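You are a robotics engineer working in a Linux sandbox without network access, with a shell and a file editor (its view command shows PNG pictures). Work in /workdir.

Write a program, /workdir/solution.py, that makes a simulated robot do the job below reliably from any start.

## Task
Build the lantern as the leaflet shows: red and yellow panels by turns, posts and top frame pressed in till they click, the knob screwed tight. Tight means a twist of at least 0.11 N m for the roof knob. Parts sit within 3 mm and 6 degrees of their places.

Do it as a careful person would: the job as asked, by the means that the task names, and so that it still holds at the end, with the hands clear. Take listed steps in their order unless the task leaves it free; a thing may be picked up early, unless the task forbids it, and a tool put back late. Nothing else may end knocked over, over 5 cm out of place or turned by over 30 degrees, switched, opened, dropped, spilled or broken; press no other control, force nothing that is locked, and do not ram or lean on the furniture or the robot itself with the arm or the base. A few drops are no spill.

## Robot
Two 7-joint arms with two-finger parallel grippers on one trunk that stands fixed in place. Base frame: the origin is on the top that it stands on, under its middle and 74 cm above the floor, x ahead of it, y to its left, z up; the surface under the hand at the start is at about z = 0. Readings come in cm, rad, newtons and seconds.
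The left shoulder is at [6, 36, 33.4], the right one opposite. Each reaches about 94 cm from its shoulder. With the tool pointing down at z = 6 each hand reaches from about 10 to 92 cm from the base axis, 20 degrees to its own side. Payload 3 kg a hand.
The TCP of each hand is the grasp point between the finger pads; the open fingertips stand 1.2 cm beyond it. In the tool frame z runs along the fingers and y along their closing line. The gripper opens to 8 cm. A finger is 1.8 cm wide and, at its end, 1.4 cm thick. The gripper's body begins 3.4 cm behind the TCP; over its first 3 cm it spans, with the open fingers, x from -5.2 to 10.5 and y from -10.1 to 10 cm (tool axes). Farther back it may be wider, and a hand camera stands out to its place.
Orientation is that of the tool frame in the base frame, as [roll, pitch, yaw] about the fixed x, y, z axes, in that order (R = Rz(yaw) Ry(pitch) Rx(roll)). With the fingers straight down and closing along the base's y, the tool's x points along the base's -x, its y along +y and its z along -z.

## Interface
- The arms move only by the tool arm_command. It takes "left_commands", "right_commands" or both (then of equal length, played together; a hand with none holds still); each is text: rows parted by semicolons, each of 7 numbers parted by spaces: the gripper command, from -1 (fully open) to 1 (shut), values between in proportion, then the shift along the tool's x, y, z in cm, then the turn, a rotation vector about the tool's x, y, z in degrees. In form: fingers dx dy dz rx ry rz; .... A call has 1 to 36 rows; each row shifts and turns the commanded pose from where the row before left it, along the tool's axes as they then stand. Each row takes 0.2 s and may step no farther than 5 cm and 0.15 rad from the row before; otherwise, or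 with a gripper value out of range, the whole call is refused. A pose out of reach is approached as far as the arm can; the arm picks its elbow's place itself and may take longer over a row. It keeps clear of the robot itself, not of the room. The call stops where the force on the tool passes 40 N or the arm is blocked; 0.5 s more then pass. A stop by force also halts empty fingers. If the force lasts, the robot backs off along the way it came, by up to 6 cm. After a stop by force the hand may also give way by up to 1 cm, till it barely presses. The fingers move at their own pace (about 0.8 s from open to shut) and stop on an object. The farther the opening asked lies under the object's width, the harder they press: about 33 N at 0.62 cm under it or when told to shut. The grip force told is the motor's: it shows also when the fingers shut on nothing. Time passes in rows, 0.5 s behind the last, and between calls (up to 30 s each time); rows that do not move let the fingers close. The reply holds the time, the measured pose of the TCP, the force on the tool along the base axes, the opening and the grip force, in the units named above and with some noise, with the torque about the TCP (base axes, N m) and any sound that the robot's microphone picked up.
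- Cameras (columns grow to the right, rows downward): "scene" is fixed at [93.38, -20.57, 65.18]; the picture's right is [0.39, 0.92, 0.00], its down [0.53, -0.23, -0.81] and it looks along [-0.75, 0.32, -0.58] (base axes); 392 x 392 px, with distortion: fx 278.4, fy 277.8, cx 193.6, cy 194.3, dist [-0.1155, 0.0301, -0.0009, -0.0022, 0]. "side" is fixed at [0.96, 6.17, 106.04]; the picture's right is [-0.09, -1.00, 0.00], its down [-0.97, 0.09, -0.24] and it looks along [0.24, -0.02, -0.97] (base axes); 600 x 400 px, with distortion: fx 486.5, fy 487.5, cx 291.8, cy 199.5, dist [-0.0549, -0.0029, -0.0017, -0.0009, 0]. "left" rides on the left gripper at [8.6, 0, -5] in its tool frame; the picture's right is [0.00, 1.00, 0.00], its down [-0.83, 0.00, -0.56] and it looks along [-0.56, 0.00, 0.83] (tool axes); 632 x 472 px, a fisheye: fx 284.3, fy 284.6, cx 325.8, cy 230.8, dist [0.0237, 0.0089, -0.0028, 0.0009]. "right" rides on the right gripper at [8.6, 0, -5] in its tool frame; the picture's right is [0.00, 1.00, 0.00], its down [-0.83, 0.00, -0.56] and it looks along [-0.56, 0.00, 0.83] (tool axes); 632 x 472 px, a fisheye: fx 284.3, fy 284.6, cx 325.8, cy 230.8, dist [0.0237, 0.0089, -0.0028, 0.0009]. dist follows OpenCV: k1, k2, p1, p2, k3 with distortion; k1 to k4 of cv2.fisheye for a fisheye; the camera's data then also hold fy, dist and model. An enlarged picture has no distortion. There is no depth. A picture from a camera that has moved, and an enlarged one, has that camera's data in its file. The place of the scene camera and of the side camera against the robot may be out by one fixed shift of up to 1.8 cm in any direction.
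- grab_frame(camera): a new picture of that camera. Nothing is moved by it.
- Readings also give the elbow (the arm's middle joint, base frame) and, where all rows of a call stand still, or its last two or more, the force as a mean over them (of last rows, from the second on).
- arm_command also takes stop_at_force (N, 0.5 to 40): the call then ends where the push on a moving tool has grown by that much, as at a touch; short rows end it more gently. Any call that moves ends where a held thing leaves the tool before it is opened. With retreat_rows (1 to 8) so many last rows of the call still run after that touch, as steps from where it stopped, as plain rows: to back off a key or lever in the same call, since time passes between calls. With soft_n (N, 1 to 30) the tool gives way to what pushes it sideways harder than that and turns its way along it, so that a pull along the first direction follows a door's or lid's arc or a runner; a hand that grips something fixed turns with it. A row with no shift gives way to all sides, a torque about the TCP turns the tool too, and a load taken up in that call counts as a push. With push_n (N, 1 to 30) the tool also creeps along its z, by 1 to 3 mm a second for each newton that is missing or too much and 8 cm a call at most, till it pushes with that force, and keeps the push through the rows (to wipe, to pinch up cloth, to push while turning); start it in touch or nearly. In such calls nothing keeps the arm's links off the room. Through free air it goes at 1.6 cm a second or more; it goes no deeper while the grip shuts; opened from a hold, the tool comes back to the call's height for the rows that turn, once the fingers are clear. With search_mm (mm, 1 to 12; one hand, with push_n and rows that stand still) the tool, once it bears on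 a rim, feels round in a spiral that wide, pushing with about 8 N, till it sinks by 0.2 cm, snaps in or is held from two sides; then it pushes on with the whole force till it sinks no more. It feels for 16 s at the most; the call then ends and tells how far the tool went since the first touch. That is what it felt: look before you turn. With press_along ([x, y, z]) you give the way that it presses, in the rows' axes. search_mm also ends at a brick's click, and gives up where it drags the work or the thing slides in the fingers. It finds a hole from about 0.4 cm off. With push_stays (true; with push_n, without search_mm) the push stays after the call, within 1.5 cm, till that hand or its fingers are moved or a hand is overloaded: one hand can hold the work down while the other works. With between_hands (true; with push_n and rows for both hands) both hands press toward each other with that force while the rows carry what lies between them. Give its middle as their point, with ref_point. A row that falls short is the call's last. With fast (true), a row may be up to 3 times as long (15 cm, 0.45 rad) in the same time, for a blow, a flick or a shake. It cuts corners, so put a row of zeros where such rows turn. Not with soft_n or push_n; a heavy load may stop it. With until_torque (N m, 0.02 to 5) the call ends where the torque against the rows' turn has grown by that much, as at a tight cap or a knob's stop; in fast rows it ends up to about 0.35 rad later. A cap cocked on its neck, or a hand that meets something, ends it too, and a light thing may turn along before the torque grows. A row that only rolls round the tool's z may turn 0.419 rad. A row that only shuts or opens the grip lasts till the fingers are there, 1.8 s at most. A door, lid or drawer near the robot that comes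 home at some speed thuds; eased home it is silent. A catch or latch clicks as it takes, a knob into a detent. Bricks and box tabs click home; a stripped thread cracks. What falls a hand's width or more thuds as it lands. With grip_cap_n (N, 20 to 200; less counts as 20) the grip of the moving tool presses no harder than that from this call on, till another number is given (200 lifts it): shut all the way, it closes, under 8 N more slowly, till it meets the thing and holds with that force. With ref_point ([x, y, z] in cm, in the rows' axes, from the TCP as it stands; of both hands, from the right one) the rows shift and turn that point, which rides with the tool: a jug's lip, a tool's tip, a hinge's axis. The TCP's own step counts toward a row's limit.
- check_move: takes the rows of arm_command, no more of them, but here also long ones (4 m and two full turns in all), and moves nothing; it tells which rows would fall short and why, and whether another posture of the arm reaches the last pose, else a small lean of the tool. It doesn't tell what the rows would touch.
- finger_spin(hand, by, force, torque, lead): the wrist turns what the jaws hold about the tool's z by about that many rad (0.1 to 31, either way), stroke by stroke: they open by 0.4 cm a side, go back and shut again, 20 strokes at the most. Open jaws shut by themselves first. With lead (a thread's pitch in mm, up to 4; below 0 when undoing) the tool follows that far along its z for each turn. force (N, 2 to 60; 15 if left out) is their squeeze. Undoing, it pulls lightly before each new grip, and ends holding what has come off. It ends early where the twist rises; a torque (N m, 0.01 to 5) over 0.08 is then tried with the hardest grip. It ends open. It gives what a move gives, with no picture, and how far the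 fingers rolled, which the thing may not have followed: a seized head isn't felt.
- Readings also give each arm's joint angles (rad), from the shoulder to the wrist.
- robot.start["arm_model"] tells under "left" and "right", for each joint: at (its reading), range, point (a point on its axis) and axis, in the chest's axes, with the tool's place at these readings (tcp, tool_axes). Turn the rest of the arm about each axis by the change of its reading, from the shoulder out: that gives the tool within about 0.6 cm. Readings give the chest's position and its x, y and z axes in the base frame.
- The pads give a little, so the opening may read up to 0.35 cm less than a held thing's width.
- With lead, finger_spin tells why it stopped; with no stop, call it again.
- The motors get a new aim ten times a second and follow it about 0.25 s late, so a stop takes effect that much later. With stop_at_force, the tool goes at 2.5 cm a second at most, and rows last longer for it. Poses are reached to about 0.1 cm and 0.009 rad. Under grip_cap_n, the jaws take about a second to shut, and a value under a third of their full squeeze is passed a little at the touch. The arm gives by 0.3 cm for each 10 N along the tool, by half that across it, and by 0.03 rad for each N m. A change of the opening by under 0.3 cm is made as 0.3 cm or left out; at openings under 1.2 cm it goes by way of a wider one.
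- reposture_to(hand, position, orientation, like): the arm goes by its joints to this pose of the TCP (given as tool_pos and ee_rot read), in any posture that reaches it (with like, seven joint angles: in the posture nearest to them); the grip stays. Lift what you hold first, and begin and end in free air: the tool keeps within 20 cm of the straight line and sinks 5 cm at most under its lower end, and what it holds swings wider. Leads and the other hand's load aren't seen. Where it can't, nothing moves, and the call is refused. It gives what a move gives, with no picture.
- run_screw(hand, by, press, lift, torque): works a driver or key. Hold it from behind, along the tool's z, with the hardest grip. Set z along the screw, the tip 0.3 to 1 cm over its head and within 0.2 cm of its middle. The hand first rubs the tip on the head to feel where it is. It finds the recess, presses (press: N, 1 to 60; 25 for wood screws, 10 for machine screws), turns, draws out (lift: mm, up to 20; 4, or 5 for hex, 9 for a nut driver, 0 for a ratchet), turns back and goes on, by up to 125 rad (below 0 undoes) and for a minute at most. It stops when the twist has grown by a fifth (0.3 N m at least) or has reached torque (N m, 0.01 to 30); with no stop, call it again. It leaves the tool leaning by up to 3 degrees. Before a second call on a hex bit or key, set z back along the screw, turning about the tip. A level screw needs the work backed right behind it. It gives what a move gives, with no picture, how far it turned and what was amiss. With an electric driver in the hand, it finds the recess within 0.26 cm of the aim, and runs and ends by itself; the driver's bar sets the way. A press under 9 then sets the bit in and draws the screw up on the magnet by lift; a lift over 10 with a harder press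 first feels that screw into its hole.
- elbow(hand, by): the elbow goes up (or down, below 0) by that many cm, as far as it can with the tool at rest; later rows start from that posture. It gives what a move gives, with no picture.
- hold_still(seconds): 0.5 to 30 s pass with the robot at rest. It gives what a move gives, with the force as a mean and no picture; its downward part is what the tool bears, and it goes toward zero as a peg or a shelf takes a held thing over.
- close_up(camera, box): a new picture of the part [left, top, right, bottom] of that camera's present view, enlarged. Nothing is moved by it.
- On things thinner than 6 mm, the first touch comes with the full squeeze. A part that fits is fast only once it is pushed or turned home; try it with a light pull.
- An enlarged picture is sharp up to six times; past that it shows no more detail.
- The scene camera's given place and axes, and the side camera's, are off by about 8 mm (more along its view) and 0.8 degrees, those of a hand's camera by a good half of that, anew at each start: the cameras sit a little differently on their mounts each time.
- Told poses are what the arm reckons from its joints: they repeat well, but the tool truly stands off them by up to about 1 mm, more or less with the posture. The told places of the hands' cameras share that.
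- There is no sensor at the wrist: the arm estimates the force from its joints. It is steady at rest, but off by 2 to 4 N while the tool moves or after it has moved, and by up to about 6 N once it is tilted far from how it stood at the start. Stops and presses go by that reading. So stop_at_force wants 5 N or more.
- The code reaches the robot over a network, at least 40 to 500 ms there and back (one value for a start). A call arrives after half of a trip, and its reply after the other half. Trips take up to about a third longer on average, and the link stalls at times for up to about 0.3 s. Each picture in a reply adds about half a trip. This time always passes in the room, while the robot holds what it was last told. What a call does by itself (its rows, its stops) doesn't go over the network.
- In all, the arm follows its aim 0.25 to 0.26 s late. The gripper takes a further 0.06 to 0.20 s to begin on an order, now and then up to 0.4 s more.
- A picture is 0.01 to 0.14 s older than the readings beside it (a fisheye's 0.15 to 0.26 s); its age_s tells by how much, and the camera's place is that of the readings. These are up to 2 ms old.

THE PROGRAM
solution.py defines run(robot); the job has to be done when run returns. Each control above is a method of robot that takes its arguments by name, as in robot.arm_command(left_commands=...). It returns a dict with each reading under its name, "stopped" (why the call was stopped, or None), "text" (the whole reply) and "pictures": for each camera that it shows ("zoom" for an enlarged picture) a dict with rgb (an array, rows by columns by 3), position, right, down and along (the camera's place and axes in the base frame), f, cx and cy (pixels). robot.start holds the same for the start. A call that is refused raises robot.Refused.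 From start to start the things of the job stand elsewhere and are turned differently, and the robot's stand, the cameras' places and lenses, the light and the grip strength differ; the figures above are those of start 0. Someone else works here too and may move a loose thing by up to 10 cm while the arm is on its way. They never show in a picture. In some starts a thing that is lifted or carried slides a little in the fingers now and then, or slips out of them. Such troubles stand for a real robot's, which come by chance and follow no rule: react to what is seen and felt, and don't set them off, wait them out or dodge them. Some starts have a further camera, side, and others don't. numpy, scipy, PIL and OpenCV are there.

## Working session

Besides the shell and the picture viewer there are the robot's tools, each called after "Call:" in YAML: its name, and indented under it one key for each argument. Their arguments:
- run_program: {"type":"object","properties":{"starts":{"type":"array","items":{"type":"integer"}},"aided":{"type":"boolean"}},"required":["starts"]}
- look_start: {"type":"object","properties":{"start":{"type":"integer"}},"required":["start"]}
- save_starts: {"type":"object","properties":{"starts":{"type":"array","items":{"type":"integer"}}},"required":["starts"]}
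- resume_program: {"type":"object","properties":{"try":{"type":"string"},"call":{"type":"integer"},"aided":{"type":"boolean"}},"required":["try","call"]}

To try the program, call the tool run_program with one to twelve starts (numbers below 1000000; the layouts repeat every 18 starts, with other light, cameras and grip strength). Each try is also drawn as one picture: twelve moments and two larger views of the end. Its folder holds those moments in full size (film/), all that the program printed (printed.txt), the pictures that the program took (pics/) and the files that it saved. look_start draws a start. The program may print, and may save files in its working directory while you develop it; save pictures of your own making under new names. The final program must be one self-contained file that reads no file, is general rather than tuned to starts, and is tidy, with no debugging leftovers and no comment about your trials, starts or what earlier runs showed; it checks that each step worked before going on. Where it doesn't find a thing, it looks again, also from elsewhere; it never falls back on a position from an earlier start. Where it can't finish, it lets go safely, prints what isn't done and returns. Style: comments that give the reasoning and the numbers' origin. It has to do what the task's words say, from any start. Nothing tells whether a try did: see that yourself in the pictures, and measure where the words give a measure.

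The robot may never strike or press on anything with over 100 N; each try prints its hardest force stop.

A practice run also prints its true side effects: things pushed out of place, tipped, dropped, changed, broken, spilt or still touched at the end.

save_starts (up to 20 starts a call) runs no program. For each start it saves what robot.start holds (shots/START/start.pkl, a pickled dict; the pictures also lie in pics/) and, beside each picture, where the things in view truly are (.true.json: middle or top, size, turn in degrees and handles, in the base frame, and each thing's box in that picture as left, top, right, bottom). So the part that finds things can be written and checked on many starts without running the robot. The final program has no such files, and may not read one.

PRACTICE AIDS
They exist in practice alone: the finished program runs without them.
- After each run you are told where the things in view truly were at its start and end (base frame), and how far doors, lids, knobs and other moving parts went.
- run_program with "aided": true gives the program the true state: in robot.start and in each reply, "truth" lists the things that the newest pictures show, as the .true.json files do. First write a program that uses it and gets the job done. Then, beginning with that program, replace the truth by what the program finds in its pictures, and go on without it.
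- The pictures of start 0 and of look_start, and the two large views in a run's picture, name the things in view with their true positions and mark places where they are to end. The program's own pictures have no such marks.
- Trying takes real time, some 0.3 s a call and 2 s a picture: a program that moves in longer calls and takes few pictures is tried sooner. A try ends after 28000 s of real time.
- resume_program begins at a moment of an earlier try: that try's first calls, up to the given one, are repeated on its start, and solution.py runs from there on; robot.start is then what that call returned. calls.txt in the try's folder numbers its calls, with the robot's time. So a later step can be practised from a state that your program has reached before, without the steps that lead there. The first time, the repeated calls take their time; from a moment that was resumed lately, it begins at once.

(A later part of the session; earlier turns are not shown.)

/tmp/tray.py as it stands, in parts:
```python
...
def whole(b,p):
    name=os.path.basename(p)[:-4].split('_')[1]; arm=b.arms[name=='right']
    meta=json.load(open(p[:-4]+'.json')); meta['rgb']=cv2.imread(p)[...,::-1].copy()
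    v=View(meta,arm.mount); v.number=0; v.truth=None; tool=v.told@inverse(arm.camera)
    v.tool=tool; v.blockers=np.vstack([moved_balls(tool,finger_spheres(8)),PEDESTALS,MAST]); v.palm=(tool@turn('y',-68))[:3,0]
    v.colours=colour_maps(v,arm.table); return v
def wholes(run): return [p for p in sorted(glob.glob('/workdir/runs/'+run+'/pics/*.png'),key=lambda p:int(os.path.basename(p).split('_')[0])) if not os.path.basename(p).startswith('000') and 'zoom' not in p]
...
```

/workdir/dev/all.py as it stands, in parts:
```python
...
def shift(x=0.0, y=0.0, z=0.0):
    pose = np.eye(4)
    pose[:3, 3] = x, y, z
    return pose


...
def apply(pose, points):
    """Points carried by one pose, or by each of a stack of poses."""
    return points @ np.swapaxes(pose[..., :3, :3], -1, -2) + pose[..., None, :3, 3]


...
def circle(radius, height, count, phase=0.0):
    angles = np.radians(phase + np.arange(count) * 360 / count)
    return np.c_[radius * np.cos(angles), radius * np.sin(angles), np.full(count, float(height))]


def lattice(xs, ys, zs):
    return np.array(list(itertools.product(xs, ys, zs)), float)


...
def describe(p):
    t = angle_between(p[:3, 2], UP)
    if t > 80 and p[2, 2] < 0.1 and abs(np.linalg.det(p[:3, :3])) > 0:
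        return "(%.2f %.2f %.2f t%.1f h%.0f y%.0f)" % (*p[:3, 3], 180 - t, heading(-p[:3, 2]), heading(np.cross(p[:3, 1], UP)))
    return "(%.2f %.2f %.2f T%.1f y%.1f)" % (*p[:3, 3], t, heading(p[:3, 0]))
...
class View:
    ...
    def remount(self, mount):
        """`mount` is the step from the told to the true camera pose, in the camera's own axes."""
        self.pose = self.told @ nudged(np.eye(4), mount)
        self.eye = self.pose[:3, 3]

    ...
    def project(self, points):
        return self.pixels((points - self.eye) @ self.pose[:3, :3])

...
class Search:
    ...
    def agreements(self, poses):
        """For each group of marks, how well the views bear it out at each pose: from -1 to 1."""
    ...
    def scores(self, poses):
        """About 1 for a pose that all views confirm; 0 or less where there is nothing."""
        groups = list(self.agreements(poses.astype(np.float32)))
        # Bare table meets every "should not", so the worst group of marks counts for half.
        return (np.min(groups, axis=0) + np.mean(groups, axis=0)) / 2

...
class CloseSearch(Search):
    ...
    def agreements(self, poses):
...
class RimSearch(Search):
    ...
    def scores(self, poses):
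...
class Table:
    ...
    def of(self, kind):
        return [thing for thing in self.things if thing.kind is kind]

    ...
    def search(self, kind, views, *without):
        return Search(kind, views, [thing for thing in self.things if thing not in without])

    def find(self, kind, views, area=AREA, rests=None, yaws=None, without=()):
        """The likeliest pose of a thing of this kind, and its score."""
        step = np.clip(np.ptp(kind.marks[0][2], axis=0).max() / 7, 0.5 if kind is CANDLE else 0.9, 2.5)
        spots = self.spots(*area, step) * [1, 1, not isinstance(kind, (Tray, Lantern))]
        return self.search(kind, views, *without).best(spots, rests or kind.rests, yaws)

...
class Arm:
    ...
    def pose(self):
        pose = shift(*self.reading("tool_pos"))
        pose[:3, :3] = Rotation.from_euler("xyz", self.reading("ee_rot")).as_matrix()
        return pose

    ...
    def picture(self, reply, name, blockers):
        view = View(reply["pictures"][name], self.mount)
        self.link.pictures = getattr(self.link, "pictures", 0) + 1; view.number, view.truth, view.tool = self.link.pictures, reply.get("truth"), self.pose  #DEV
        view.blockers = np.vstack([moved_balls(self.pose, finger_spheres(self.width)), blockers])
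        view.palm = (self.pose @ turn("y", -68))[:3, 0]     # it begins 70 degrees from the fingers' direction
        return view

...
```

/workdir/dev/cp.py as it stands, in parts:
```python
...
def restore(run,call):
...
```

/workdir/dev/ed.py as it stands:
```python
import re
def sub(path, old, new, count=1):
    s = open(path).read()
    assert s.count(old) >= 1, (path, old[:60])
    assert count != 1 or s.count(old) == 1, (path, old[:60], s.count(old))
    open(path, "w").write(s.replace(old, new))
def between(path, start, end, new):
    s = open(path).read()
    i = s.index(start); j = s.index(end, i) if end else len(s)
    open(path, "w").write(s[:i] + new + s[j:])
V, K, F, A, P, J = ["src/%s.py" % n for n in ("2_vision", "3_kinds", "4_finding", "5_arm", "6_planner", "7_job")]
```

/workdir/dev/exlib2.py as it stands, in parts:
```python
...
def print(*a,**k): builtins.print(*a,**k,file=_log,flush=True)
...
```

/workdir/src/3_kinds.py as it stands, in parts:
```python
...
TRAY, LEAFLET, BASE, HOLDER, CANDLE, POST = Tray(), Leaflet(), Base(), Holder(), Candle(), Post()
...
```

View /workdir/runs/058_start225/film.png

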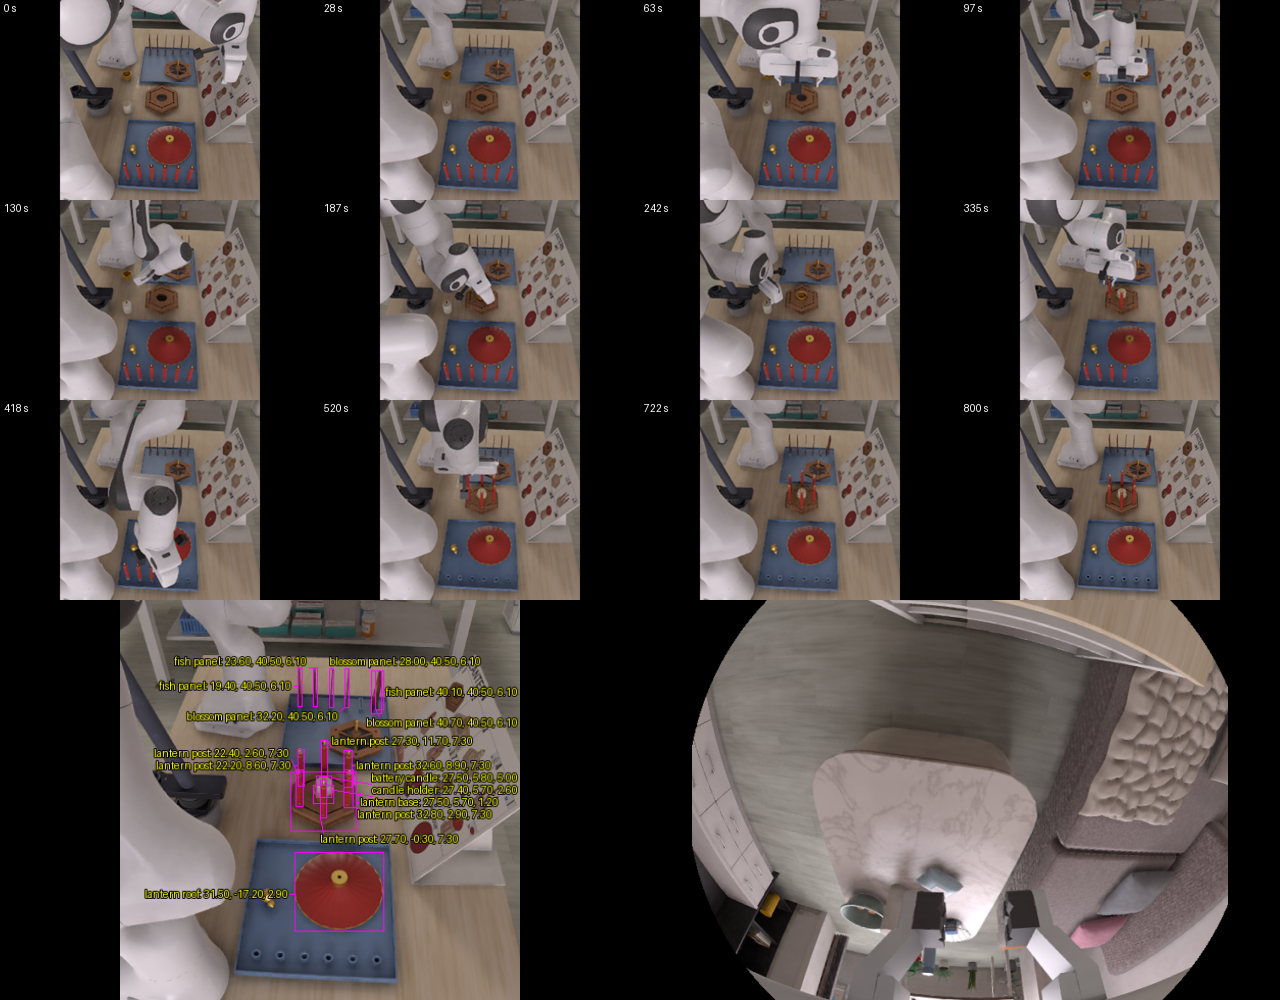

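```bash
cd /workdir && grep -n "found\|FORCED\|SETBACK\|=====" runs/058_start236/log.txt | cut -c1-150 | sed -n '1,60p'; sed -n '600,680p' runs/058_start236/log.txt | grep -v "settle\|fit#\|truth" | cut -c1-170; grep -n "class Leaflet" -A22 src/3_kinds.py
```

```text
8:  37 found tray (34.62 26.06 0.00 T0.0 y0.2) 0.576
9:  38 found tray (31.60 -24.73 0.00 T0.0 y-2.8) 0.57
10:  38 found leaflet (66.72 1.26 -0.00 T0.0 y-0.9) 0.484
11:  38 found roof (35.80 -21.45 0.60 T0.0 y-9.0) 0.686
12:  38 found lantern (36.05 1.02 0.00 T0.0 y39.3) 0.759
13:  38 found top frame (39.73 21.58 0.60 T0.0 y35.9) 0.74
40:  84 found tray (35.14 25.93 0.00 T0.0 y-1.1) 0.671
41:  85 found tray (31.59 -24.98 0.00 T0.0 y-2.5) 0.755
42:  85 found leaflet (66.35 10.37 0.00 T0.0 y0.8) 0.611
43:  85 found roof (35.11 -21.25 0.60 T0.0 y-11.6) 0.693
44:  86 found lantern (36.23 0.71 0.00 T0.0 y34.8) 0.913
45:  87 found top frame (39.85 20.91 0.60 T0.0 y28.6) 0.924
50:  91 found candle holder (14.61 10.00 0.00 T0.0 y6.4) 0.75
51: 106 found knob (20.42 -25.10 1.88 t90.0 h58 y-122) 0.625
52: 107 found candle (19.05 0.91 0.00 T0.0 y6.1) 0.906
53: 107 ===== candle holder (14.61 10.00 0.00 T0.0 y6.4) 96.2 call 68
79: 152 SETBACK the candle holder slipped out
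80: 152 ===== candle holder (19.17 10.11 2.25 t90.0 h-180 y0) 156.7 call 108
134: 247 ===== candle holder (46.00 -54.00 0.00 T0.0 y30.0) 259.9 call 176
180: 304 ===== candle (19.05 0.91 0.00 T0.0 y6.1) 332.2 call 231
212: 350 ===== post (41.66 -36.11 0.60 T0.0 y87.7) 385.8 call 275
222: 365 SETBACK the post slipped out
223: 365 ===== post (33.81 -29.94 0.60 t90.0 h-180 y0) 406.5 call 288
235: 381 ===== post (37.46 -35.95 0.60 T0.0 y87.7) 421.7 call 300
254: 411 ===== post (33.26 -35.78 0.60 T0.0 y87.7) 450.5 call 323
275: 445 ===== post (29.07 -35.62 0.60 T0.0 y87.7) 482.8 call 349
296: 497 ===== post (24.87 -35.45 0.60 T0.0 y87.7) 524.5 call 387
315: 539 ===== post (20.67 -35.29 0.60 T0.0 y87.7) 562.3 call 415
342: 591 ===== post (38.70 -34.27 1.23 t89.8 h-17 y-17) 609.9 call 464
376: 691 ===== post (38.52 -34.48 1.23 t89.8 h-17 y-17) 670.9 call 578
442: 906 ===== post (12.91 11.36 0.60 t90.0 h120 y-60) 775.0 call 784
507:1012 ===== red panel (41.30 35.53 0.60 T0.0 y90.1) 894.5 call 871
515:1021 FORCED DROP (41.56 35.45 13.38 t1.5 h-0 y-90) (41.32 35.46 4.42 T1.5 y89.9)
517:1026 SETBACK the red panel slipped out
518:1026 ===== red panel (21.63 -0.02 0.15 t90.0 h-180 y45) 916.2 call 888
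622:1076 SETBACK the right arm didn't get through
623:1076 ===== red panel (50.02 -14.65 0.15 t90.4 h-180 y91) 969.0 call 920
661:1101 SETBACK the right arm didn't get through
662:1101 ===== red panel (49.86 -13.22 1.17 T56.7 y-107.5) 995.9 call 938
963:1386 ===== red panel (28.70 35.50 0.60 T0.0 y90.1) 1308.6 call 1119
993:1455 SETBACK in this posture the arm couldn't lift the red panel out
994:1455 ===== red panel (28.66 35.47 0.60 T1.5 y90.3) 1333.9 call 1199
1049:1540 ===== red panel (41.38 35.45 0.60 T0.0 y89.9) 1395.7 call 1284
1079:1583 ===== red panel (24.50 35.49 0.60 T0.0 y90.1) 1441.7 call 1319
1103:1616 ===== red panel (41.35 35.42 0.60 T0.0 y89.9) 1482.0 call 1347
1136:1656 ===== yellow panel (45.50 35.53 0.60 T0.0 y90.1) 1531.5 call 1385
1164:1692 ===== yellow panel (37.10 35.52 0.60 T0.0 y90.1) 1573.4 call 1416
1176:1702 FORCED DROP (37.40 35.44 12.55 t1.7 h-4 y-90) (37.14 35.44 3.70 T1.7 y89.8)
1222:1763 ===== yellow panel (32.90 35.51 0.60 T0.0 y90.1) 1651.5 call 1483
1065 identify red panel (50.02 -14.65 0.15 t90.4 h-180 y91) 0.316 0.34 #123
1070 FIRST 2.1 0 right (55.52 -19.92 19.32 t15.0 h-90 y90)
1076    ! 920 arm_command ['stopped in row 34 (right hand): the force on the tool passed its limit at 40 N (the readings are from after th']
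1076 travel right (55.52 -19.92 19.32 t15.0 h-90 y90) [-0.393 -0.02  -4.162  0.006  0.005 -0.003] stopped in row 34 (right hand): the force on the tool passed its limit a
1076 SETBACK the right arm didn't get through
1076 ===== red panel (50.02 -14.65 0.15 t90.4 h-180 y91) 969.0 call 920
1076 FIRST 0.5 0 right (50.95 -17.27 19.32 t15.0 h-150 y30)
1079 travel right (50.95 -17.27 19.32 t15.0 h-150 y30) [ 0.016 -0.015  0.038  0.002 -0.003 -0.002] None via z26
1081 seek red panel (50.70 -15.61 0.00 T0.0 y133.5) 0.743
1084 twisted [-0.209 -0.031  0.614  2.601  0.157  0.314 -0.26 ]
1087 UNTWIST right (41.97 -17.52 40.00 t0.1 h-119 y22) [ 0.461 -0.483  0.012  2.382  0.007  1.243  0.077]
1087 FIRST 1.1 0 right (51.01 -15.38 25.33 t0.0 h30 y-150)
1091 travel right (51.01 -15.38 25.33 t0.0 h30 y-150) [-0.047 -0.028  0.093  0.     0.003 -0.003] None via z40
1093 seek red panel (52.75 -17.08 0.15 t90.0 h-78 y147) 0.422
1093   blot (51.56 -15.22 4.00 T0.0 y-6.2) 0.952
1098 identify red panel (49.86 -13.22 1.17 T56.7 y-107.5) 0.218 0.023 #135
1099 FIRST 1.1 0 right (55.46 -20.13 22.03 t15.0 h-60 y120)
1101    ! 938 arm_command ['stopped in row 19 (right hand): the force on the tool passed its limit at 40 N (the readings are from after th']
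1101 travel right (55.46 -20.13 22.03 t15.0 h-60 y120) [-0.058  0.035 -1.485  0.002 -0.     0.005] stopped in row 19 (right hand): the force on the tool passed its limit 
1101 SETBACK the right arm didn't get through
1101 ===== red panel (49.86 -13.22 1.17 T56.7 y-107.5) 995.9 call 938
1101 FIRST 0.3 0 right (52.95 -16.14 22.57 t0.0 h-30 y150)
1103 travel right (52.95 -16.14 22.57 t0.0 h-30 y150) [-0.013  0.004 -0.082  0.002 -0.004 -0.004] None via z26
1105 seek red panel (51.47 -17.71 0.15 t90.0 h-94 y131) 0.69
1107 FIRST 0.7 0 right (52.10 -14.16 19.95 t0.0 h-180 y0)
1111 travel right (52.10 -14.16 19.95 t0.0 h-180 y0) [ 0.093 -0.035  0.027 -0.002  0.     0.002] None via z26
1113 seek red panel (47.22 -8.36 2.20 t90.0 h145 y-35) 0.467
104:class Leaflet(Kind):
105-    """The board leans back at 57 degrees. Its frame lies under its top edge, x toward its back."""
106-    name, period = "leaflet", 360
107-    board = shift(-17.2) @ turn("y", -57)
108-    marks = [("pale", 1, apply(board, np.vstack([lattice([0.8, 30.7], np.linspace(-20, 20, 7), [0]),
109-                                                 lattice(np.linspace(3, 28, 5), [-20.3, 20.3], [0])]))),
110-             ("pale", -1, apply(board, np.vstack([lattice([-1.2], np.linspace(-20, 20, 9), [0]),
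111-                                                  lattice([1, 4, 7], [-23, 23], [0])])))]
112-    spheres = balls(np.vstack([apply(board, lattice(np.linspace(1, 30.5, 15), np.linspace(-20, 20, 19), [-0.8])),
113-                               lattice(np.arange(-15, 2, 2.2), np.linspace(-20, 20, 19), [-1.0])]), 1.5)
114-
115-
116-class Base(Kind):
117-    name, period, colours = "base", 60, ("brown", "amber")
118-    top = 2.4
119-    marks = [("brown", 1, np.vstack([circle(3.8, 2.4, 6), circle(7.2, 2.2, 6), circle(6.2, 2.2, 6, 30)])),
120-             ("brown", -1, np.vstack([circle(9.6, 0.6, 6), circle(8.4, 0.6, 6, 30)])),
121-             ("blue", -1, circle(3.2, 2.4, 6, 30))]
122-    spheres = discs([3.5, 5.4, 7.0], 1.2, 1.15)
123-    # The dark insides of the holes and slots begin below the 0.15 cm chamfers.
124-    openings = sixfold(moved_edges(shift(6), ring(0.41, 2.25, OFF_DARK, 12)),
125-                       *(moved_edges(turn("z", 30), line([5.196 + 0.18 * side, -1.9, 2.25],
126-                                                         [5.196 + 0.18 * side, 1.9, 2.25],
```

View /workdir/runs/058_start236/film.png

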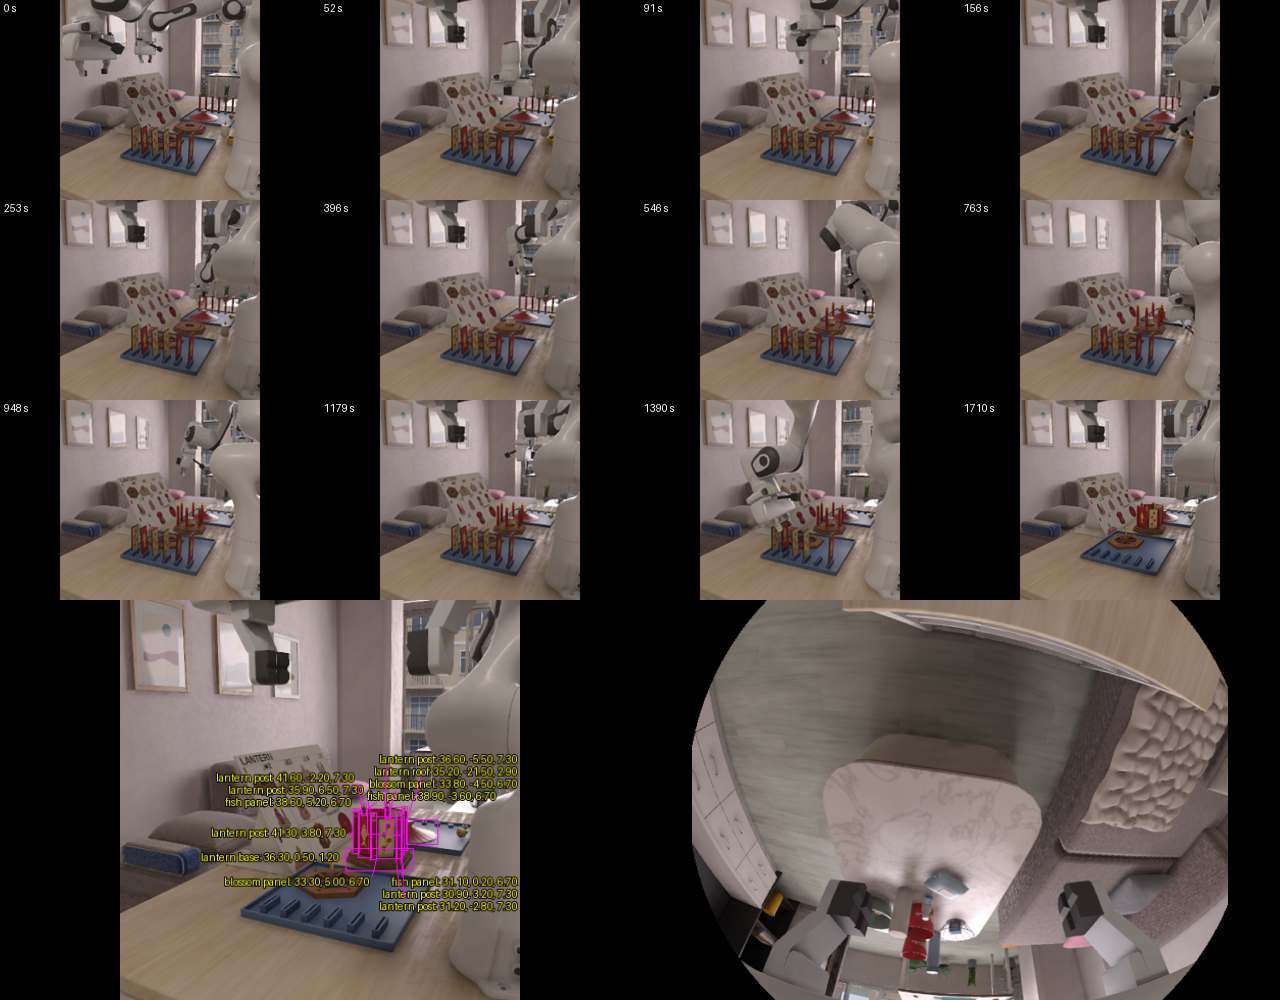

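```bash
cd /workdir && python3 - <<'E'
import glob,re,collections
R=collections.defaultdict(list)
for d in sorted(glob.glob('runs/05[0-8]_start*')):
    s=int(d.split('start')[1])
    try: L=[l for l in open(d+'/log.txt') if 'found leaflet' in l]
    except: continue
    if len(L)<2: continue
    v=[re.findall(r'-?[\d.]+',l.split('leaflet')[1]) for l in L[-2:]]
    R[s%18].append('%s:(%s,%s|%s,%s y%s s%s)'%(s,v[0][0][:4],v[0][1],v[1][0][:4],v[1][1],v[1][4],v[1][5][:4]))
for k in sorted(R): print(k,*R[k])
E
cat dev/cp.py; cat /tmp/tray.py; cat /tmp/lf.py | head -40
```

```text
0 162:(62.0,3.90|62.0,3.59 y1.3 s0.76) 198:(61.9,4.26|62.1,3.63 y1.6 s0.77) 234:(61.9,4.18|62.0,3.72 y1.5 s0.68)
1 181:(72.1,-1.74|72.3,-1.39 y-1.4 s0.63) 199:(72.3,-0.95|72.4,-1.61 y-1.8 s0.63)
2 164:(66.3,-1.86|66.4,-1.79 y0.0 s0.64) 200:(66.2,-1.44|66.3,-1.62 y-0.1 s0.72) 236:(66.7,1.26|66.3,10.37 y0.8 s0.61)
3 183:(66.8,-1.57|66.5,-1.76 y0.7 s0.57) 201:(66.1,-1.22|66.5,-2.18 y0.8 s0.57)
4 184:(71.7,-8.34|71.9,-8.54 y1.5 s0.69)
5 185:(72.1,-9.86|72.1,-10.07 y-2.1 s0.56) 203:(72.1,-10.16|72.1,-11.14 y-1.4 s0.59) 221:(72.3,-9.88|72.1,-10.08 y-1.8 s0.58) 239:(72.2,-10.70|72.2,-10.99 y-1.2 s0.61)
6 168:(66.7,1.96|66.7,1.64 y0.1 s0.71) 204:(66.7,1.80|66.5,1.70 y0.2 s0.71) 222:(66.6,1.53|66.9,1.19 y-0.1 s0.76)
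7 187:(66.2,-4.98|66.3,-6.22 y-0.0 s0.66) 223:(66.4,-6.51|66.5,-6.27 y-0.0 s0.68)
8 188:(65.8,3.16|66.4,3.60 y0.8 s0.69) 224:(66.0,4.02|66.3,4.06 y0.6 s0.67)
9 171:(62.1,6.17|62.1,6.23 y1.9 s0.79) 207:(62.4,6.42|62.1,6.57 y2.0 s0.8) 225:(62.0,7.41|62.1,6.33 y1.8 s0.73)
10 172:(62.2,2.81|61.9,3.63 y0.3 s0.73) 208:(62.0,3.31|61.9,3.32 y0.6 s0.75) 226:(62.0,3.24|61.9,3.33 y0.5 s0.76)
11 191:(71.9,4.02|72.2,4.73 y0.1 s0.69) 227:(72.2,4.18|72.1,4.38 y1.1 s0.70)
12 192:(66.6,-0.64|66.4,-1.85 y0.7 s0.61) 210:(66.5,-1.25|66.2,-1.70 y0.6 s0.69)
13 193:(72.0,-7.00|72.4,-8.32 y0.4 s0.62) 211:(72.8,-7.36|72.3,-8.63 y-0.1 s0.61) 229:(72.3,-7.12|72.3,-8.46 y0.4 s0.67)
14 194:(65.8,-10.88|66.6,-10.43 y-0.3 s0.67)
15 195:(71.7,-5.63|71.7,-6.07 y0.3 s0.60) 231:(71.3,-5.39|71.7,-6.42 y0.6 s0.62)
16 196:(72.4,0.45|72.1,-1.21 y1.0 s0.59)
17 179:(61.7,-5.81|61.4,-6.17 y-0.1 s0.71) 215:(61.2,-6.39|61.3,-6.30 y0.0 s0.68) 233:(60.7,-6.08|61.3,-6.29 y0.1 s0.65)
exec(open('/workdir/dev/t1.py').read())
import glob
K={k.name:k for k in (TRAY,LEAFLET,BASE,HOLDER,CANDLE,POST,RED,YELLOW,FRAME,ROOF,KNOB)}
class R: start=pickle.load(open('/workdir/shots/0/start.pkl','rb'))
def restore(run,call):
    cp=pickle.load(open('/workdir/runs/%s/cp%04d.pkl'%(run,call),'rb'))
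    b=Builder(R()); t=b.table; b.link.readings.update(cp['readings'])
    k=dict(K); k['lantern']=Lantern(tuple((K[n],np.array(p)) for n,p in cp['parts']))
    for n,p,known,sd in cp['things']:
        t.things.append(Thing(k[n],np.array(p),known)); t.things[-1].set_down=sd
    t.lantern=t.of(k['lantern'])[0]; t.stands={K[n]:list(np.array(v)) for n,v in cp['stands'].items()}; t.stands[YELLOW]=t.stands[RED]
    for arm,(m,c,f,busy) in zip(b.arms,cp['arms']): arm.mount,arm.table,arm.fingers=np.array(m),np.array(c),f
    return b
exec(open('/workdir/dev/slip.py').read())
T={198:((19.4,40.5),(40.4,40.5),(17.6,-30.7),(38.6,-30.6)),199:((28.3,37.6),(49.3,37.7),(27.5,-36.5),(48.5,-36.5)),200:((24.4,35.5),(45.4,35.5),(20.7,-35.2),(41.6,-36.1)),
201:((23.0,35.3),(44.0,35.1),(22.5,-36.5),(43.5,-36.5)),203:((28.3,27.2),(49.3,27.1),(27.2,-46.1),(48.2,-46.2)),204:((24.4,35.5),(45.4,35.5),(22.4,-36.2),(43.4,-35.8)),
207:((19.4,40.5),(40.4,40.5),(17.5,-31.5),(38.5,-31.5)),208:((19.4,40.5),(40.4,40.5),(17.5,-31.5),(38.5,-31.5)),210:((23.8,37.8),(44.7,35.9),(22.5,-36.5),(43.5,-36.5)),
211:((29.4,30.5),(50.4,30.5),(27.5,-41.5),(48.5,-41.5)),215:((19.4,30.3),(40.4,30.5),(17.5,-41.5),(38.5,-41.5)),221:((28.3,27.2),(49.3,27.1),(27.2,-46.1),(48.2,-46.1))}
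def whole(b,p):
    name=os.path.basename(p)[:-4].split('_')[1]; arm=b.arms[name=='right']
    meta=json.load(open(p[:-4]+'.json')); meta['rgb']=cv2.imread(p)[...,::-1].copy()
    v=View(meta,arm.mount); v.number=0; v.truth=None; tool=v.told@inverse(arm.camera)
    v.tool=tool; v.blockers=np.vstack([moved_balls(tool,finger_spheres(8)),PEDESTALS,MAST]); v.palm=(tool@turn('y',-68))[:3,0]
    v.colours=colour_maps(v,arm.table); return v
def wholes(run): return [p for p in sorted(glob.glob('/workdir/runs/'+run+'/pics/*.png'),key=lambda p:int(os.path.basename(p).split('_')[0])) if not os.path.basename(p).startswith('000') and 'zoom' not in p]
if __name__=='__main__':
  for s,tr in T.items():
    run='057_start%d'%s; b=restore(run,int(sorted(glob.glob('/workdir/runs/'+run+'/cp*.pkl'))[0][-8:-4])); t=b.table
    views=[whole(b,p) for p in wholes(run)[:6]]
    def errs(): 
        o=[]
        for k,kind in ((0,RED),(2,POST)):
            st=sorted(t.stands[kind],key=lambda p:p[0,3]); o+=[st[0][:2,3]-tr[k],st[-1][:2,3]-tr[k+1]]
        return np.concatenate(o).round(2)
    e0=errs(); sh=[]
    keep=t.things; t.things=[x for x in keep if not x.kind.small]
    for tray in t.of(TRAY):
        pose,fit=b.eyes.measure(TRAY,tray.pose,views,spread(0.5,0.01,0.01,2),tray); t.move_tray(tray,pose); sh.append((round(fit.share,2),fit.count))
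    print(s,e0,errs(),sh)
  save([draw(v,TRAY,t.of(TRAY)[0].pose) for v in views[:3]])
exec(open('/workdir/dev/cp.py').read())
b=restore('057_start208',163); t=b.table; arm=b.arms[0]
lf=t.of(LEAFLET)[0]; print(describe(lf.pose), [describe(x.pose) for x in t.of(TRAY)])
tool=shift(58.67,30.01,1.77)@downward(-162,-29.7)
print(describe(tool))
st,roll,links=arm.postures(tool[None]); print(st,roll,links)
print('room',(cdist(links[0],lf.spheres[:,:3])-lf.spheres[:,3]).min(1)-6)
print('hand',hand_gaps(tool[None],4.8,lf.spheres))
for r in np.linspace(-3.6,2,15):
    w=(tool@shift(0,0,-20.7)@turn('z',np.degrees(r))@shift(8.8))[:3,3]
    print(round(r,2),w.round(1),((cdist(w[None],lf.spheres[:,:3])-1.5).min()-6).round(1))
for c in (163,206): print(pickle.load(open('/workdir/runs/057_start208/cp%04d.pkl'%c,'rb'))['readings']['left_joint angles'])
```

```bash
cd /workdir && ls runs/058_start236/pics | sort -n | head -12; python3 - <<'E'
import cv2,glob,os,numpy as np
P=sorted(glob.glob('/workdir/runs/058_start236/pics/*.png'),key=lambda p:int(os.path.basename(p).split('_')[0]))
P=[p for p in P if not os.path.basename(p).startswith('000') and 'zoom' not in p][:6]
I=[cv2.imread(p) for p in P]
cv2.imwrite('/workdir/view/a.png',np.vstack([np.hstack(I[:3]),np.hstack(I[3:])]))
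E
sed -n 60,104p src/3_kinds.py
```

```text
000_left.json
000_left.png
000_right.json
000_right.png
000_scene.json
000_scene.png
000_side.json
000_side.png
010_left.json
010_left.png
015_left.json
015_left.png
    twins: turns that leave its colours where they are, so that only its edges tell them apart.
    spare_grips: further places to take it once it has fallen; shallow_grips: those for when it leans."""
    colours = ("red", "brown", "gold", "amber", "straw")
    rests, twins, spare_grips, shallow_grips = (STANDING,), (), [], []
    period = 0
    signed = True       # whether its edges have a known bright side

    @property
    def middle(self):
        return self.spheres[:, :3].mean(0)

    @property
    def small(self):
        """Small parts may land in any of several ways."""
        return len(self.rests) > 1

    def centred(self, rest):
        """The rest pose with the part's middle over the origin."""
        return shift(*-apply(rest, self.middle[None])[0, :2]) @ rest

    def outline(self, eye):
        """The edges that show from the eye, all in the kind's own frame."""
        raise NotImplementedError

    def facing(self, poses, eyes):
        """How well it shows from the eye: 1, or down to 0 for a flat thing that is seen edge-on."""
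        return 1.0


class Tray(Kind):
    name, period = "tray", 180
    half, floor = (14.0, 14.25), 0.6
    marks = [("blue", 1, np.vstack([rectangle(13.5, 13.75, 0.9, 7), rectangle(11.5, 11.75, 0.6, 4)])),
             ("blue", -1, rectangle(14.7, 14.95, 0.9, 7))]
    spheres = balls(rectangle(13.8, 14.05, 1.15, 41), 0.4)

    def outline(self, eye):
        """A wall that faces the eye shows its foot against the table, any other its top."""
        walls = [(turn("z", 90 * k), self.half[k % 2]) for k in range(4)]
        walls = [(side, out, 1.55 * (eye @ side[:3, 0] < out)) for side, out in walls]
        return joined([moved_edges(side, line([out, -13, z], [out, 13, z], [1, 0, 0], OFF_BLUE, 26))
                       for side, out, z in walls])


class Leaflet(Kind):
```

View /workdir/view/a.png

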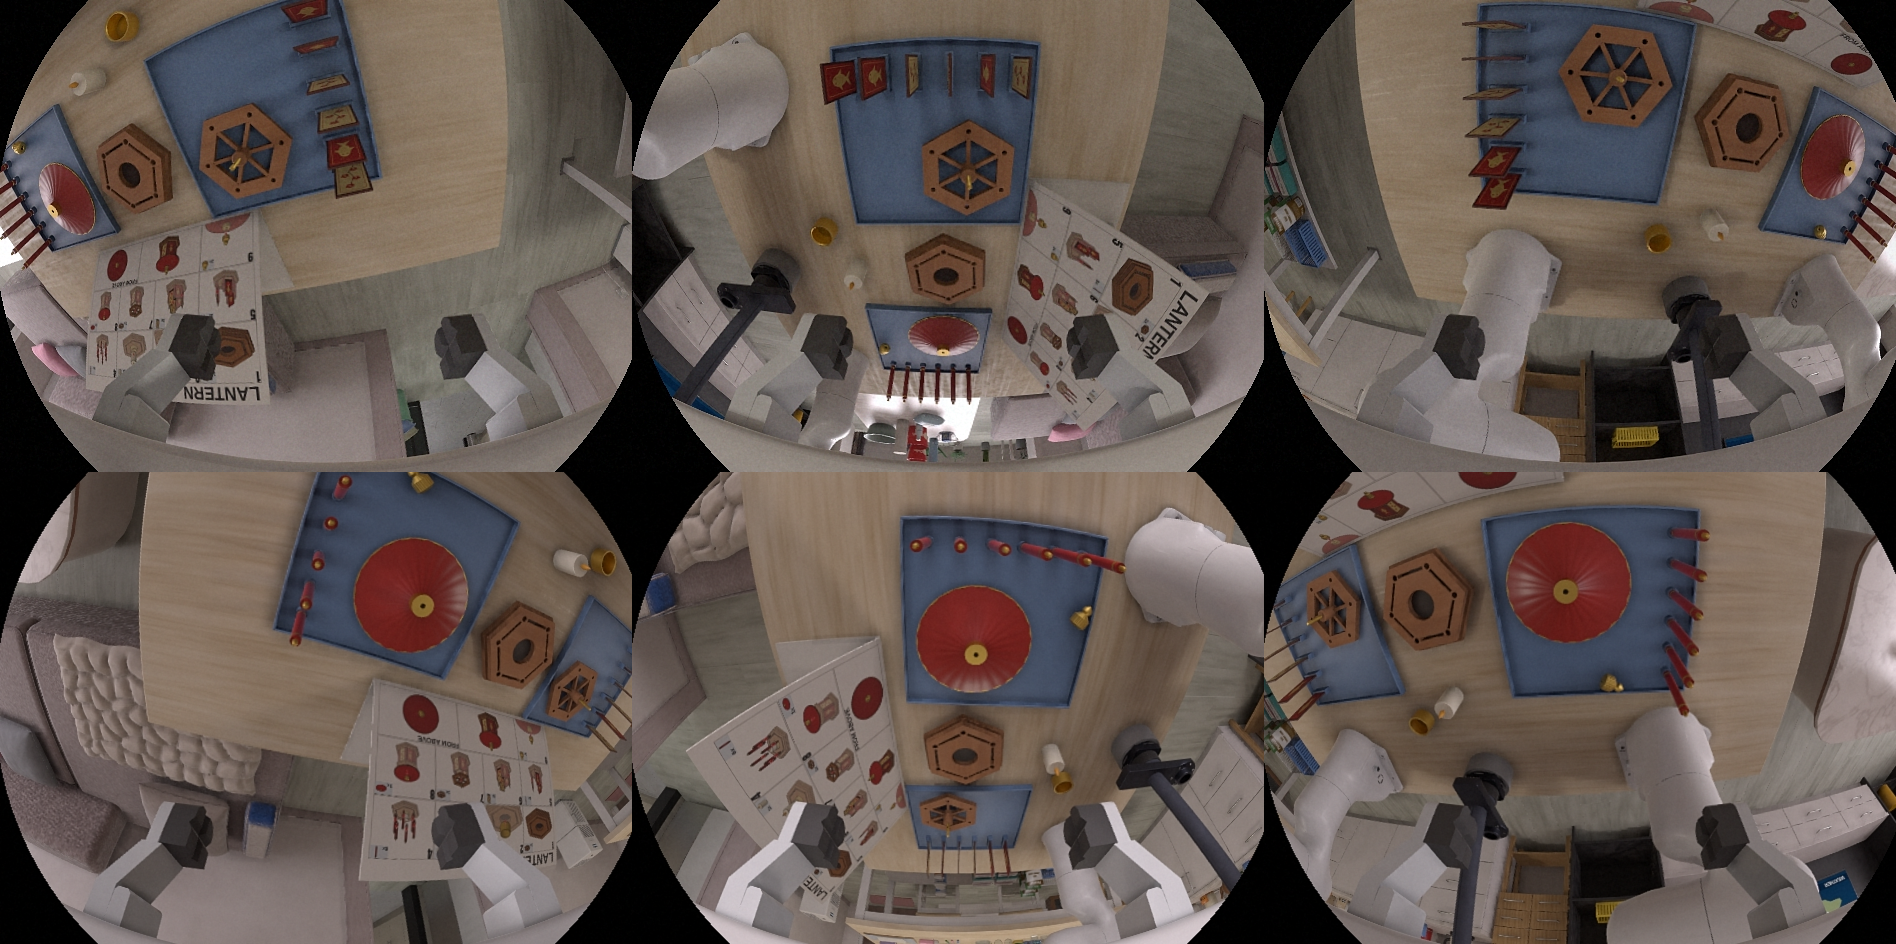

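```bash
cd /workdir && cat > /tmp/lf2.py <<'E'
__name__='x'
exec(open('/tmp/tray.py').read())
def setup(run):
    b=restore(run,int(sorted(glob.glob('/workdir/runs/'+run+'/cp*.pkl'))[0][-8:-4])); t=b.table
    views=[whole(b,p) for p in wholes(run)[:6]]
    lf=t.of(LEAFLET)[0]; t.things=t.of(TRAY)
    return b,t,views,lf
if 'go' not in globals():
  ims=[]
  for run,y0 in (('058_start236',-1.7),('058_start234',None),('058_start239',None)):
    b,t,views,lf=setup(run); p=lf.pose.copy()
    if y0: p=shift(66.4,y0,0)
    s=t.search(LEAFLET,views)
    P=np.array([shift(0,d,0)@p for d in np.arange(-12,13,2.)])
    print(run,s.scores(P).round(2)); print([g.round(2) for g in s.agreements(P)])
    u,v=np.meshgrid(np.arange(22,-22,-0.1),np.arange(33,-2,-0.1))
    pts=apply(p@LEAFLET.board,np.c_[v.ravel(),u.ravel(),0*u.ravel()])
    for k in (0,4):
        px=views[k].project(pts).reshape(*u.shape,2).astype(np.float32)
        ims.append(cv2.remap(views[k].picture['rgb'],px[...,0],px[...,1],cv2.INTER_LINEAR))
  cv2.imwrite('/workdir/view/a.png',np.vstack([np.hstack(ims[0::2]),np.hstack(ims[1::2])])[...,::-1])
E
python3 /tmp/lf2.py
```

```text
058_start236 [0.32 0.41 0.44 0.36 0.42 0.42 0.58 0.53 0.45 0.46 0.5  0.49 0.54]
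[array([0.56, 0.54, 0.53, 0.5 , 0.52, 0.58, 0.74, 0.65, 0.55, 0.45, 0.46, 0.42, 0.49]), array([0.25, 0.36, 0.4 , 0.32, 0.39, 0.36, 0.52, 0.48, 0.41, 0.48, 0.62, 0.68, 0.68])]
058_start234 [0.26 0.32 0.34 0.32 0.4  0.43 0.69 0.5  0.45 0.34 0.38 0.35 0.33]
[array([0.24, 0.31, 0.31, 0.38, 0.45, 0.6 , 0.77, 0.62, 0.44, 0.29, 0.28, 0.21, 0.22]), array([0.32, 0.33, 0.42, 0.3 , 0.38, 0.37, 0.66, 0.46, 0.47, 0.5 , 0.69, 0.76, 0.66])]
058_start239 [0.35 0.39 0.36 0.37 0.38 0.41 0.62 0.45 0.38 0.35 0.43 0.41 0.43]
[array([0.33, 0.34, 0.3 , 0.31, 0.33, 0.4 , 0.69, 0.61, 0.45, 0.35, 0.42, 0.37, 0.42]), array([0.41, 0.55, 0.54, 0.54, 0.52, 0.41, 0.59, 0.4 , 0.36, 0.34, 0.47, 0.53, 0.46])]
```

View /workdir/view/a.png

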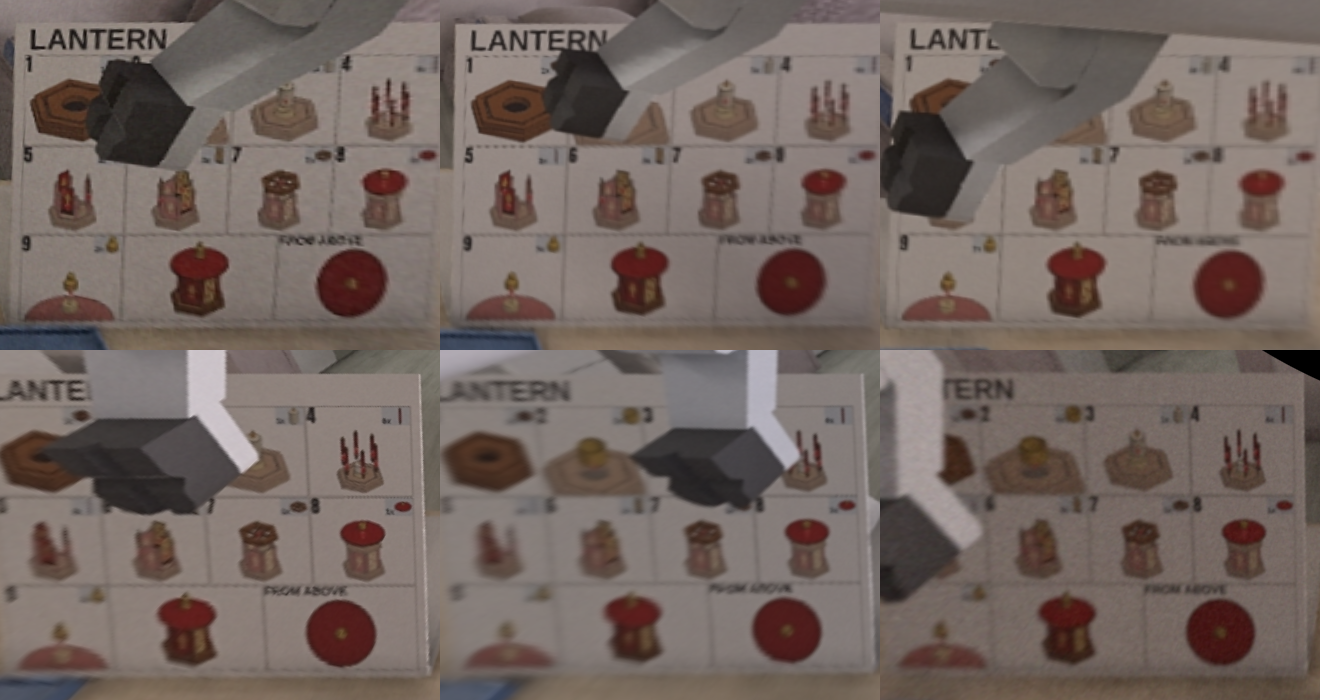

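```bash
cd /workdir && python3 - <<'E'
exec(open("dev/ed.py").read())
sub(K,'''                                                  lattice([1, 4, 7], [-23, 23], [0])])))]
''','''                                                  lattice([1, 4, 7], [-23, 23], [0])]))),
             # The roof and the finished lantern in its bottom row of pictures.
             ("red", 1, apply(board, np.vstack([circle(1.8, 0, 6) + [4.7, -12.6, 0], lattice([6.6], [1.5, 3.9], [0])])))]
''')
E
python3 dev/build.py; cat > /tmp/lf3.py <<'E'
go=1
exec(open('/tmp/lf2.py').read())
for run in sorted(glob.glob('/workdir/runs/05[678]_start*'),key=lambda r:int(r.split('start')[1])%18):
    run=os.path.basename(run)
    try: b,t,views,lf=setup(run)
    except Exception as e: print(run,e); continue
    p,s=t.find(LEAFLET,views,[(50,90),(-30,30)],LEAFLET.rests[:1],(-10,0,10))
    for v in views: v.remount(np.zeros(6))
    q,r=t.find(LEAFLET,views,[(50,90),(-30,30)],LEAFLET.rests[:1],(-10,0,10))
    print(int(run.split('start')[1])%18,run,describe(lf.pose),describe(p),round(s,2),describe(q),round(r,2))
E
time python3 /tmp/lf3.py
```

```text
2960 lines
0 057_start198 (62.10 3.63 0.00 T0.0 y1.6) (62.08 3.72 0.00 T0.0 y1.5) 0.8 (61.97 4.09 0.00 T0.0 y2.8) 0.64
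0 058_start234 (62.04 3.72 0.00 T0.0 y1.5) (62.03 3.68 0.00 T0.0 y1.5) 0.73 (62.07 3.64 0.00 T0.0 y1.6) 0.66
1 057_start199 (72.46 -1.61 0.00 T0.0 y-1.8) (72.46 -1.59 -0.00 T0.0 y-1.8) 0.66 (72.27 -1.09 0.00 T0.0 y0.1) 0.61
1 056_start181 (72.31 -1.39 0.00 T0.0 y-1.4) (72.31 -1.50 0.00 T0.0 y-1.5) 0.65 (72.11 -1.71 0.00 T0.0 y-0.3) 0.61
2 057_start200 (66.36 -1.62 0.00 T0.0 y-0.1) (66.34 -1.73 0.00 T0.0 y-0.3) 0.75 (66.21 -1.36 0.00 T0.0 y0.3) 0.76
2 058_start236 (66.35 10.37 0.00 T0.0 y0.8) (66.47 -1.19 0.00 T0.0 y-0.2) 0.63 (66.58 -0.96 0.00 T0.0 y0.3) 0.48
3 056_start183 (66.53 -1.76 0.00 T0.0 y0.7) (66.44 -1.87 0.00 T0.0 y0.3) 0.61 (66.79 -1.46 0.00 T0.0 y-0.3) 0.53
3 057_start201 (66.54 -2.18 0.00 T0.0 y0.8) (66.54 -1.97 0.00 T0.0 y0.3) 0.62 (66.18 -1.23 0.00 T0.0 y0.2) 0.57
4 056_start184 (71.93 -8.54 0.00 T0.0 y1.5) (71.94 -8.61 0.00 T0.0 y1.5) 0.7 (71.73 -8.78 0.00 T0.0 y2.0) 0.63
5 058_start239 (72.24 -10.99 0.00 T0.0 y-1.2) (72.22 -11.00 0.00 T0.0 y-1.2) 0.64 (72.00 -10.46 -0.00 T0.0 y0.6) 0.6
5 057_start221 (72.18 -10.08 0.00 T0.0 y-1.8) (72.22 -10.85 0.00 T0.0 y-1.3) 0.62 (72.28 -9.96 0.00 T0.0 y-1.3) 0.59
5 057_start203 (72.13 -11.14 0.00 T0.0 y-1.4) (72.14 -11.11 0.00 T0.0 y-1.5) 0.63 (71.71 -10.65 0.00 T0.0 y-2.3) 0.54
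5 056_start185 (72.15 -10.07 0.00 T0.0 y-2.1) (72.26 -11.18 0.00 T0.0 y-1.0) 0.6 (71.93 -10.40 -0.00 T0.0 y-1.1) 0.43
6 057_start204 (66.58 1.70 0.00 T0.0 y0.2) (66.69 1.45 0.00 T0.0 y-0.3) 0.76 (66.89 1.86 0.00 T0.0 y0.6) 0.67
6 058_start222 (66.97 1.19 0.00 T0.0 y-0.1) (66.96 1.17 0.00 T0.0 y-0.2) 0.79 (66.58 1.58 0.00 T0.0 y0.1) 0.71
7 056_start187 (66.31 -6.22 0.00 T0.0 y-0.0) (66.30 -6.53 0.00 T0.0 y0.0) 0.68 (66.12 -5.45 0.00 T0.0 y2.5) 0.57
7 058_start223 (66.51 -6.27 0.00 T0.0 y-0.0) (66.50 -6.38 0.00 T0.0 y-0.3) 0.71 (66.38 -6.44 0.00 T0.0 y0.1) 0.57
8 056_start188 (66.41 3.60 0.00 T0.0 y0.8) (66.43 3.56 -0.00 T0.0 y0.8) 0.73 (65.87 3.16 0.00 T0.0 y1.0) 0.61
8 058_start224 (66.34 4.06 0.00 T0.0 y0.6) (66.35 3.57 0.00 T0.0 y0.9) 0.71 (66.00 4.08 0.00 T0.0 y0.7) 0.66
9 057_start207 (62.15 6.57 0.00 T0.0 y2.0) (62.18 6.53 0.00 T0.0 y1.9) 0.82 (62.41 6.77 0.00 T0.0 y2.2) 0.75
9 058_start225 (62.13 6.33 0.00 T0.0 y1.8) (62.12 6.26 -0.00 T0.0 y1.9) 0.77 (62.03 7.05 0.00 T0.0 y2.8) 0.59
10 057_start208 (61.99 3.32 0.00 T0.0 y0.6) (61.95 3.30 0.00 T0.0 y0.5) 0.79 (61.99 3.16 0.00 T0.0 y0.2) 0.69
10 058_start226 (61.95 3.33 -0.00 T0.0 y0.5) (61.94 3.32 0.00 T0.0 y0.4) 0.8 (62.04 2.77 0.00 T0.0 y-0.3) 0.74
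11 058_start227 (72.13 4.38 -0.00 T0.0 y1.1) (72.25 4.34 0.00 T0.0 y1.1) 0.73 (72.21 4.24 0.00 T0.0 y0.7) 0.71
11 056_start191 (72.22 4.73 -0.00 T0.0 y0.1) (72.25 4.56 0.00 T0.0 y0.3) 0.71 (71.86 3.82 0.00 T0.0 y0.4) 0.64
12 057_start210 (66.29 -1.70 0.00 T0.0 y0.6) (66.25 -1.63 0.00 T0.0 y0.5) 0.73 (66.29 -1.02 0.00 T0.0 y1.5) 0.65
12 056_start192 (66.46 -1.85 0.00 T0.0 y0.7) (66.46 -1.88 0.00 T0.0 y0.6) 0.65 (66.22 -1.59 0.00 T0.0 y-1.1) 0.49
13 058_start229 (72.39 -8.46 0.00 T0.0 y0.4) (72.37 -8.54 0.00 T0.0 y0.2) 0.7 (72.34 -7.10 -0.00 T0.0 y-1.3) 0.63
13 056_start193 (72.40 -8.32 -0.00 T0.0 y0.4) (72.34 -8.38 -0.00 T0.0 y0.3) 0.66 (72.06 -6.80 0.00 T0.0 y-0.1) 0.63
13 057_start211 (72.32 -8.63 0.00 T0.0 y-0.1) (72.32 -8.45 0.00 T0.0 y-0.0) 0.64 (72.66 -7.33 0.00 T0.0 y0.6) 0.51
14 056_start194 (66.60 -10.43 0.00 T0.0 y-0.3) (66.61 -11.83 0.00 T0.0 y-0.1) 0.69 (65.87 -12.49 0.00 T0.0 y-1.2) 0.58
15 056_start195 (71.76 -6.07 0.00 T0.0 y0.3) (71.76 -6.18 0.00 T0.0 y0.4) 0.63 (71.72 -5.61 0.00 T0.0 y2.5) 0.62
15 058_start231 (71.76 -6.42 0.00 T0.0 y0.6) (71.82 -6.49 0.00 T0.0 y0.7) 0.64 (71.09 -6.33 0.00 T0.0 y0.5) 0.56
16 056_start196 (72.11 -1.21 0.00 T0.0 y1.0) (72.02 -0.90 0.00 T0.0 y1.1) 0.62 (72.48 -0.42 0.00 T0.0 y-0.1) 0.54
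17 057_start215 (61.36 -6.30 0.00 T0.0 y0.0) (61.35 -6.34 0.00 T0.0 y-0.1) 0.72 (61.23 -6.41 0.00 T0.0 y-0.4) 0.62
17 058_start233 (61.34 -6.29 0.00 T0.0 y0.1) (61.25 -6.49 0.00 T0.0 y-0.3) 0.67 (60.99 -5.87 0.00 T0.0 y0.5) 0.54
real	0m20.707s
user	0m20.221s
sys	0m0.459s
```

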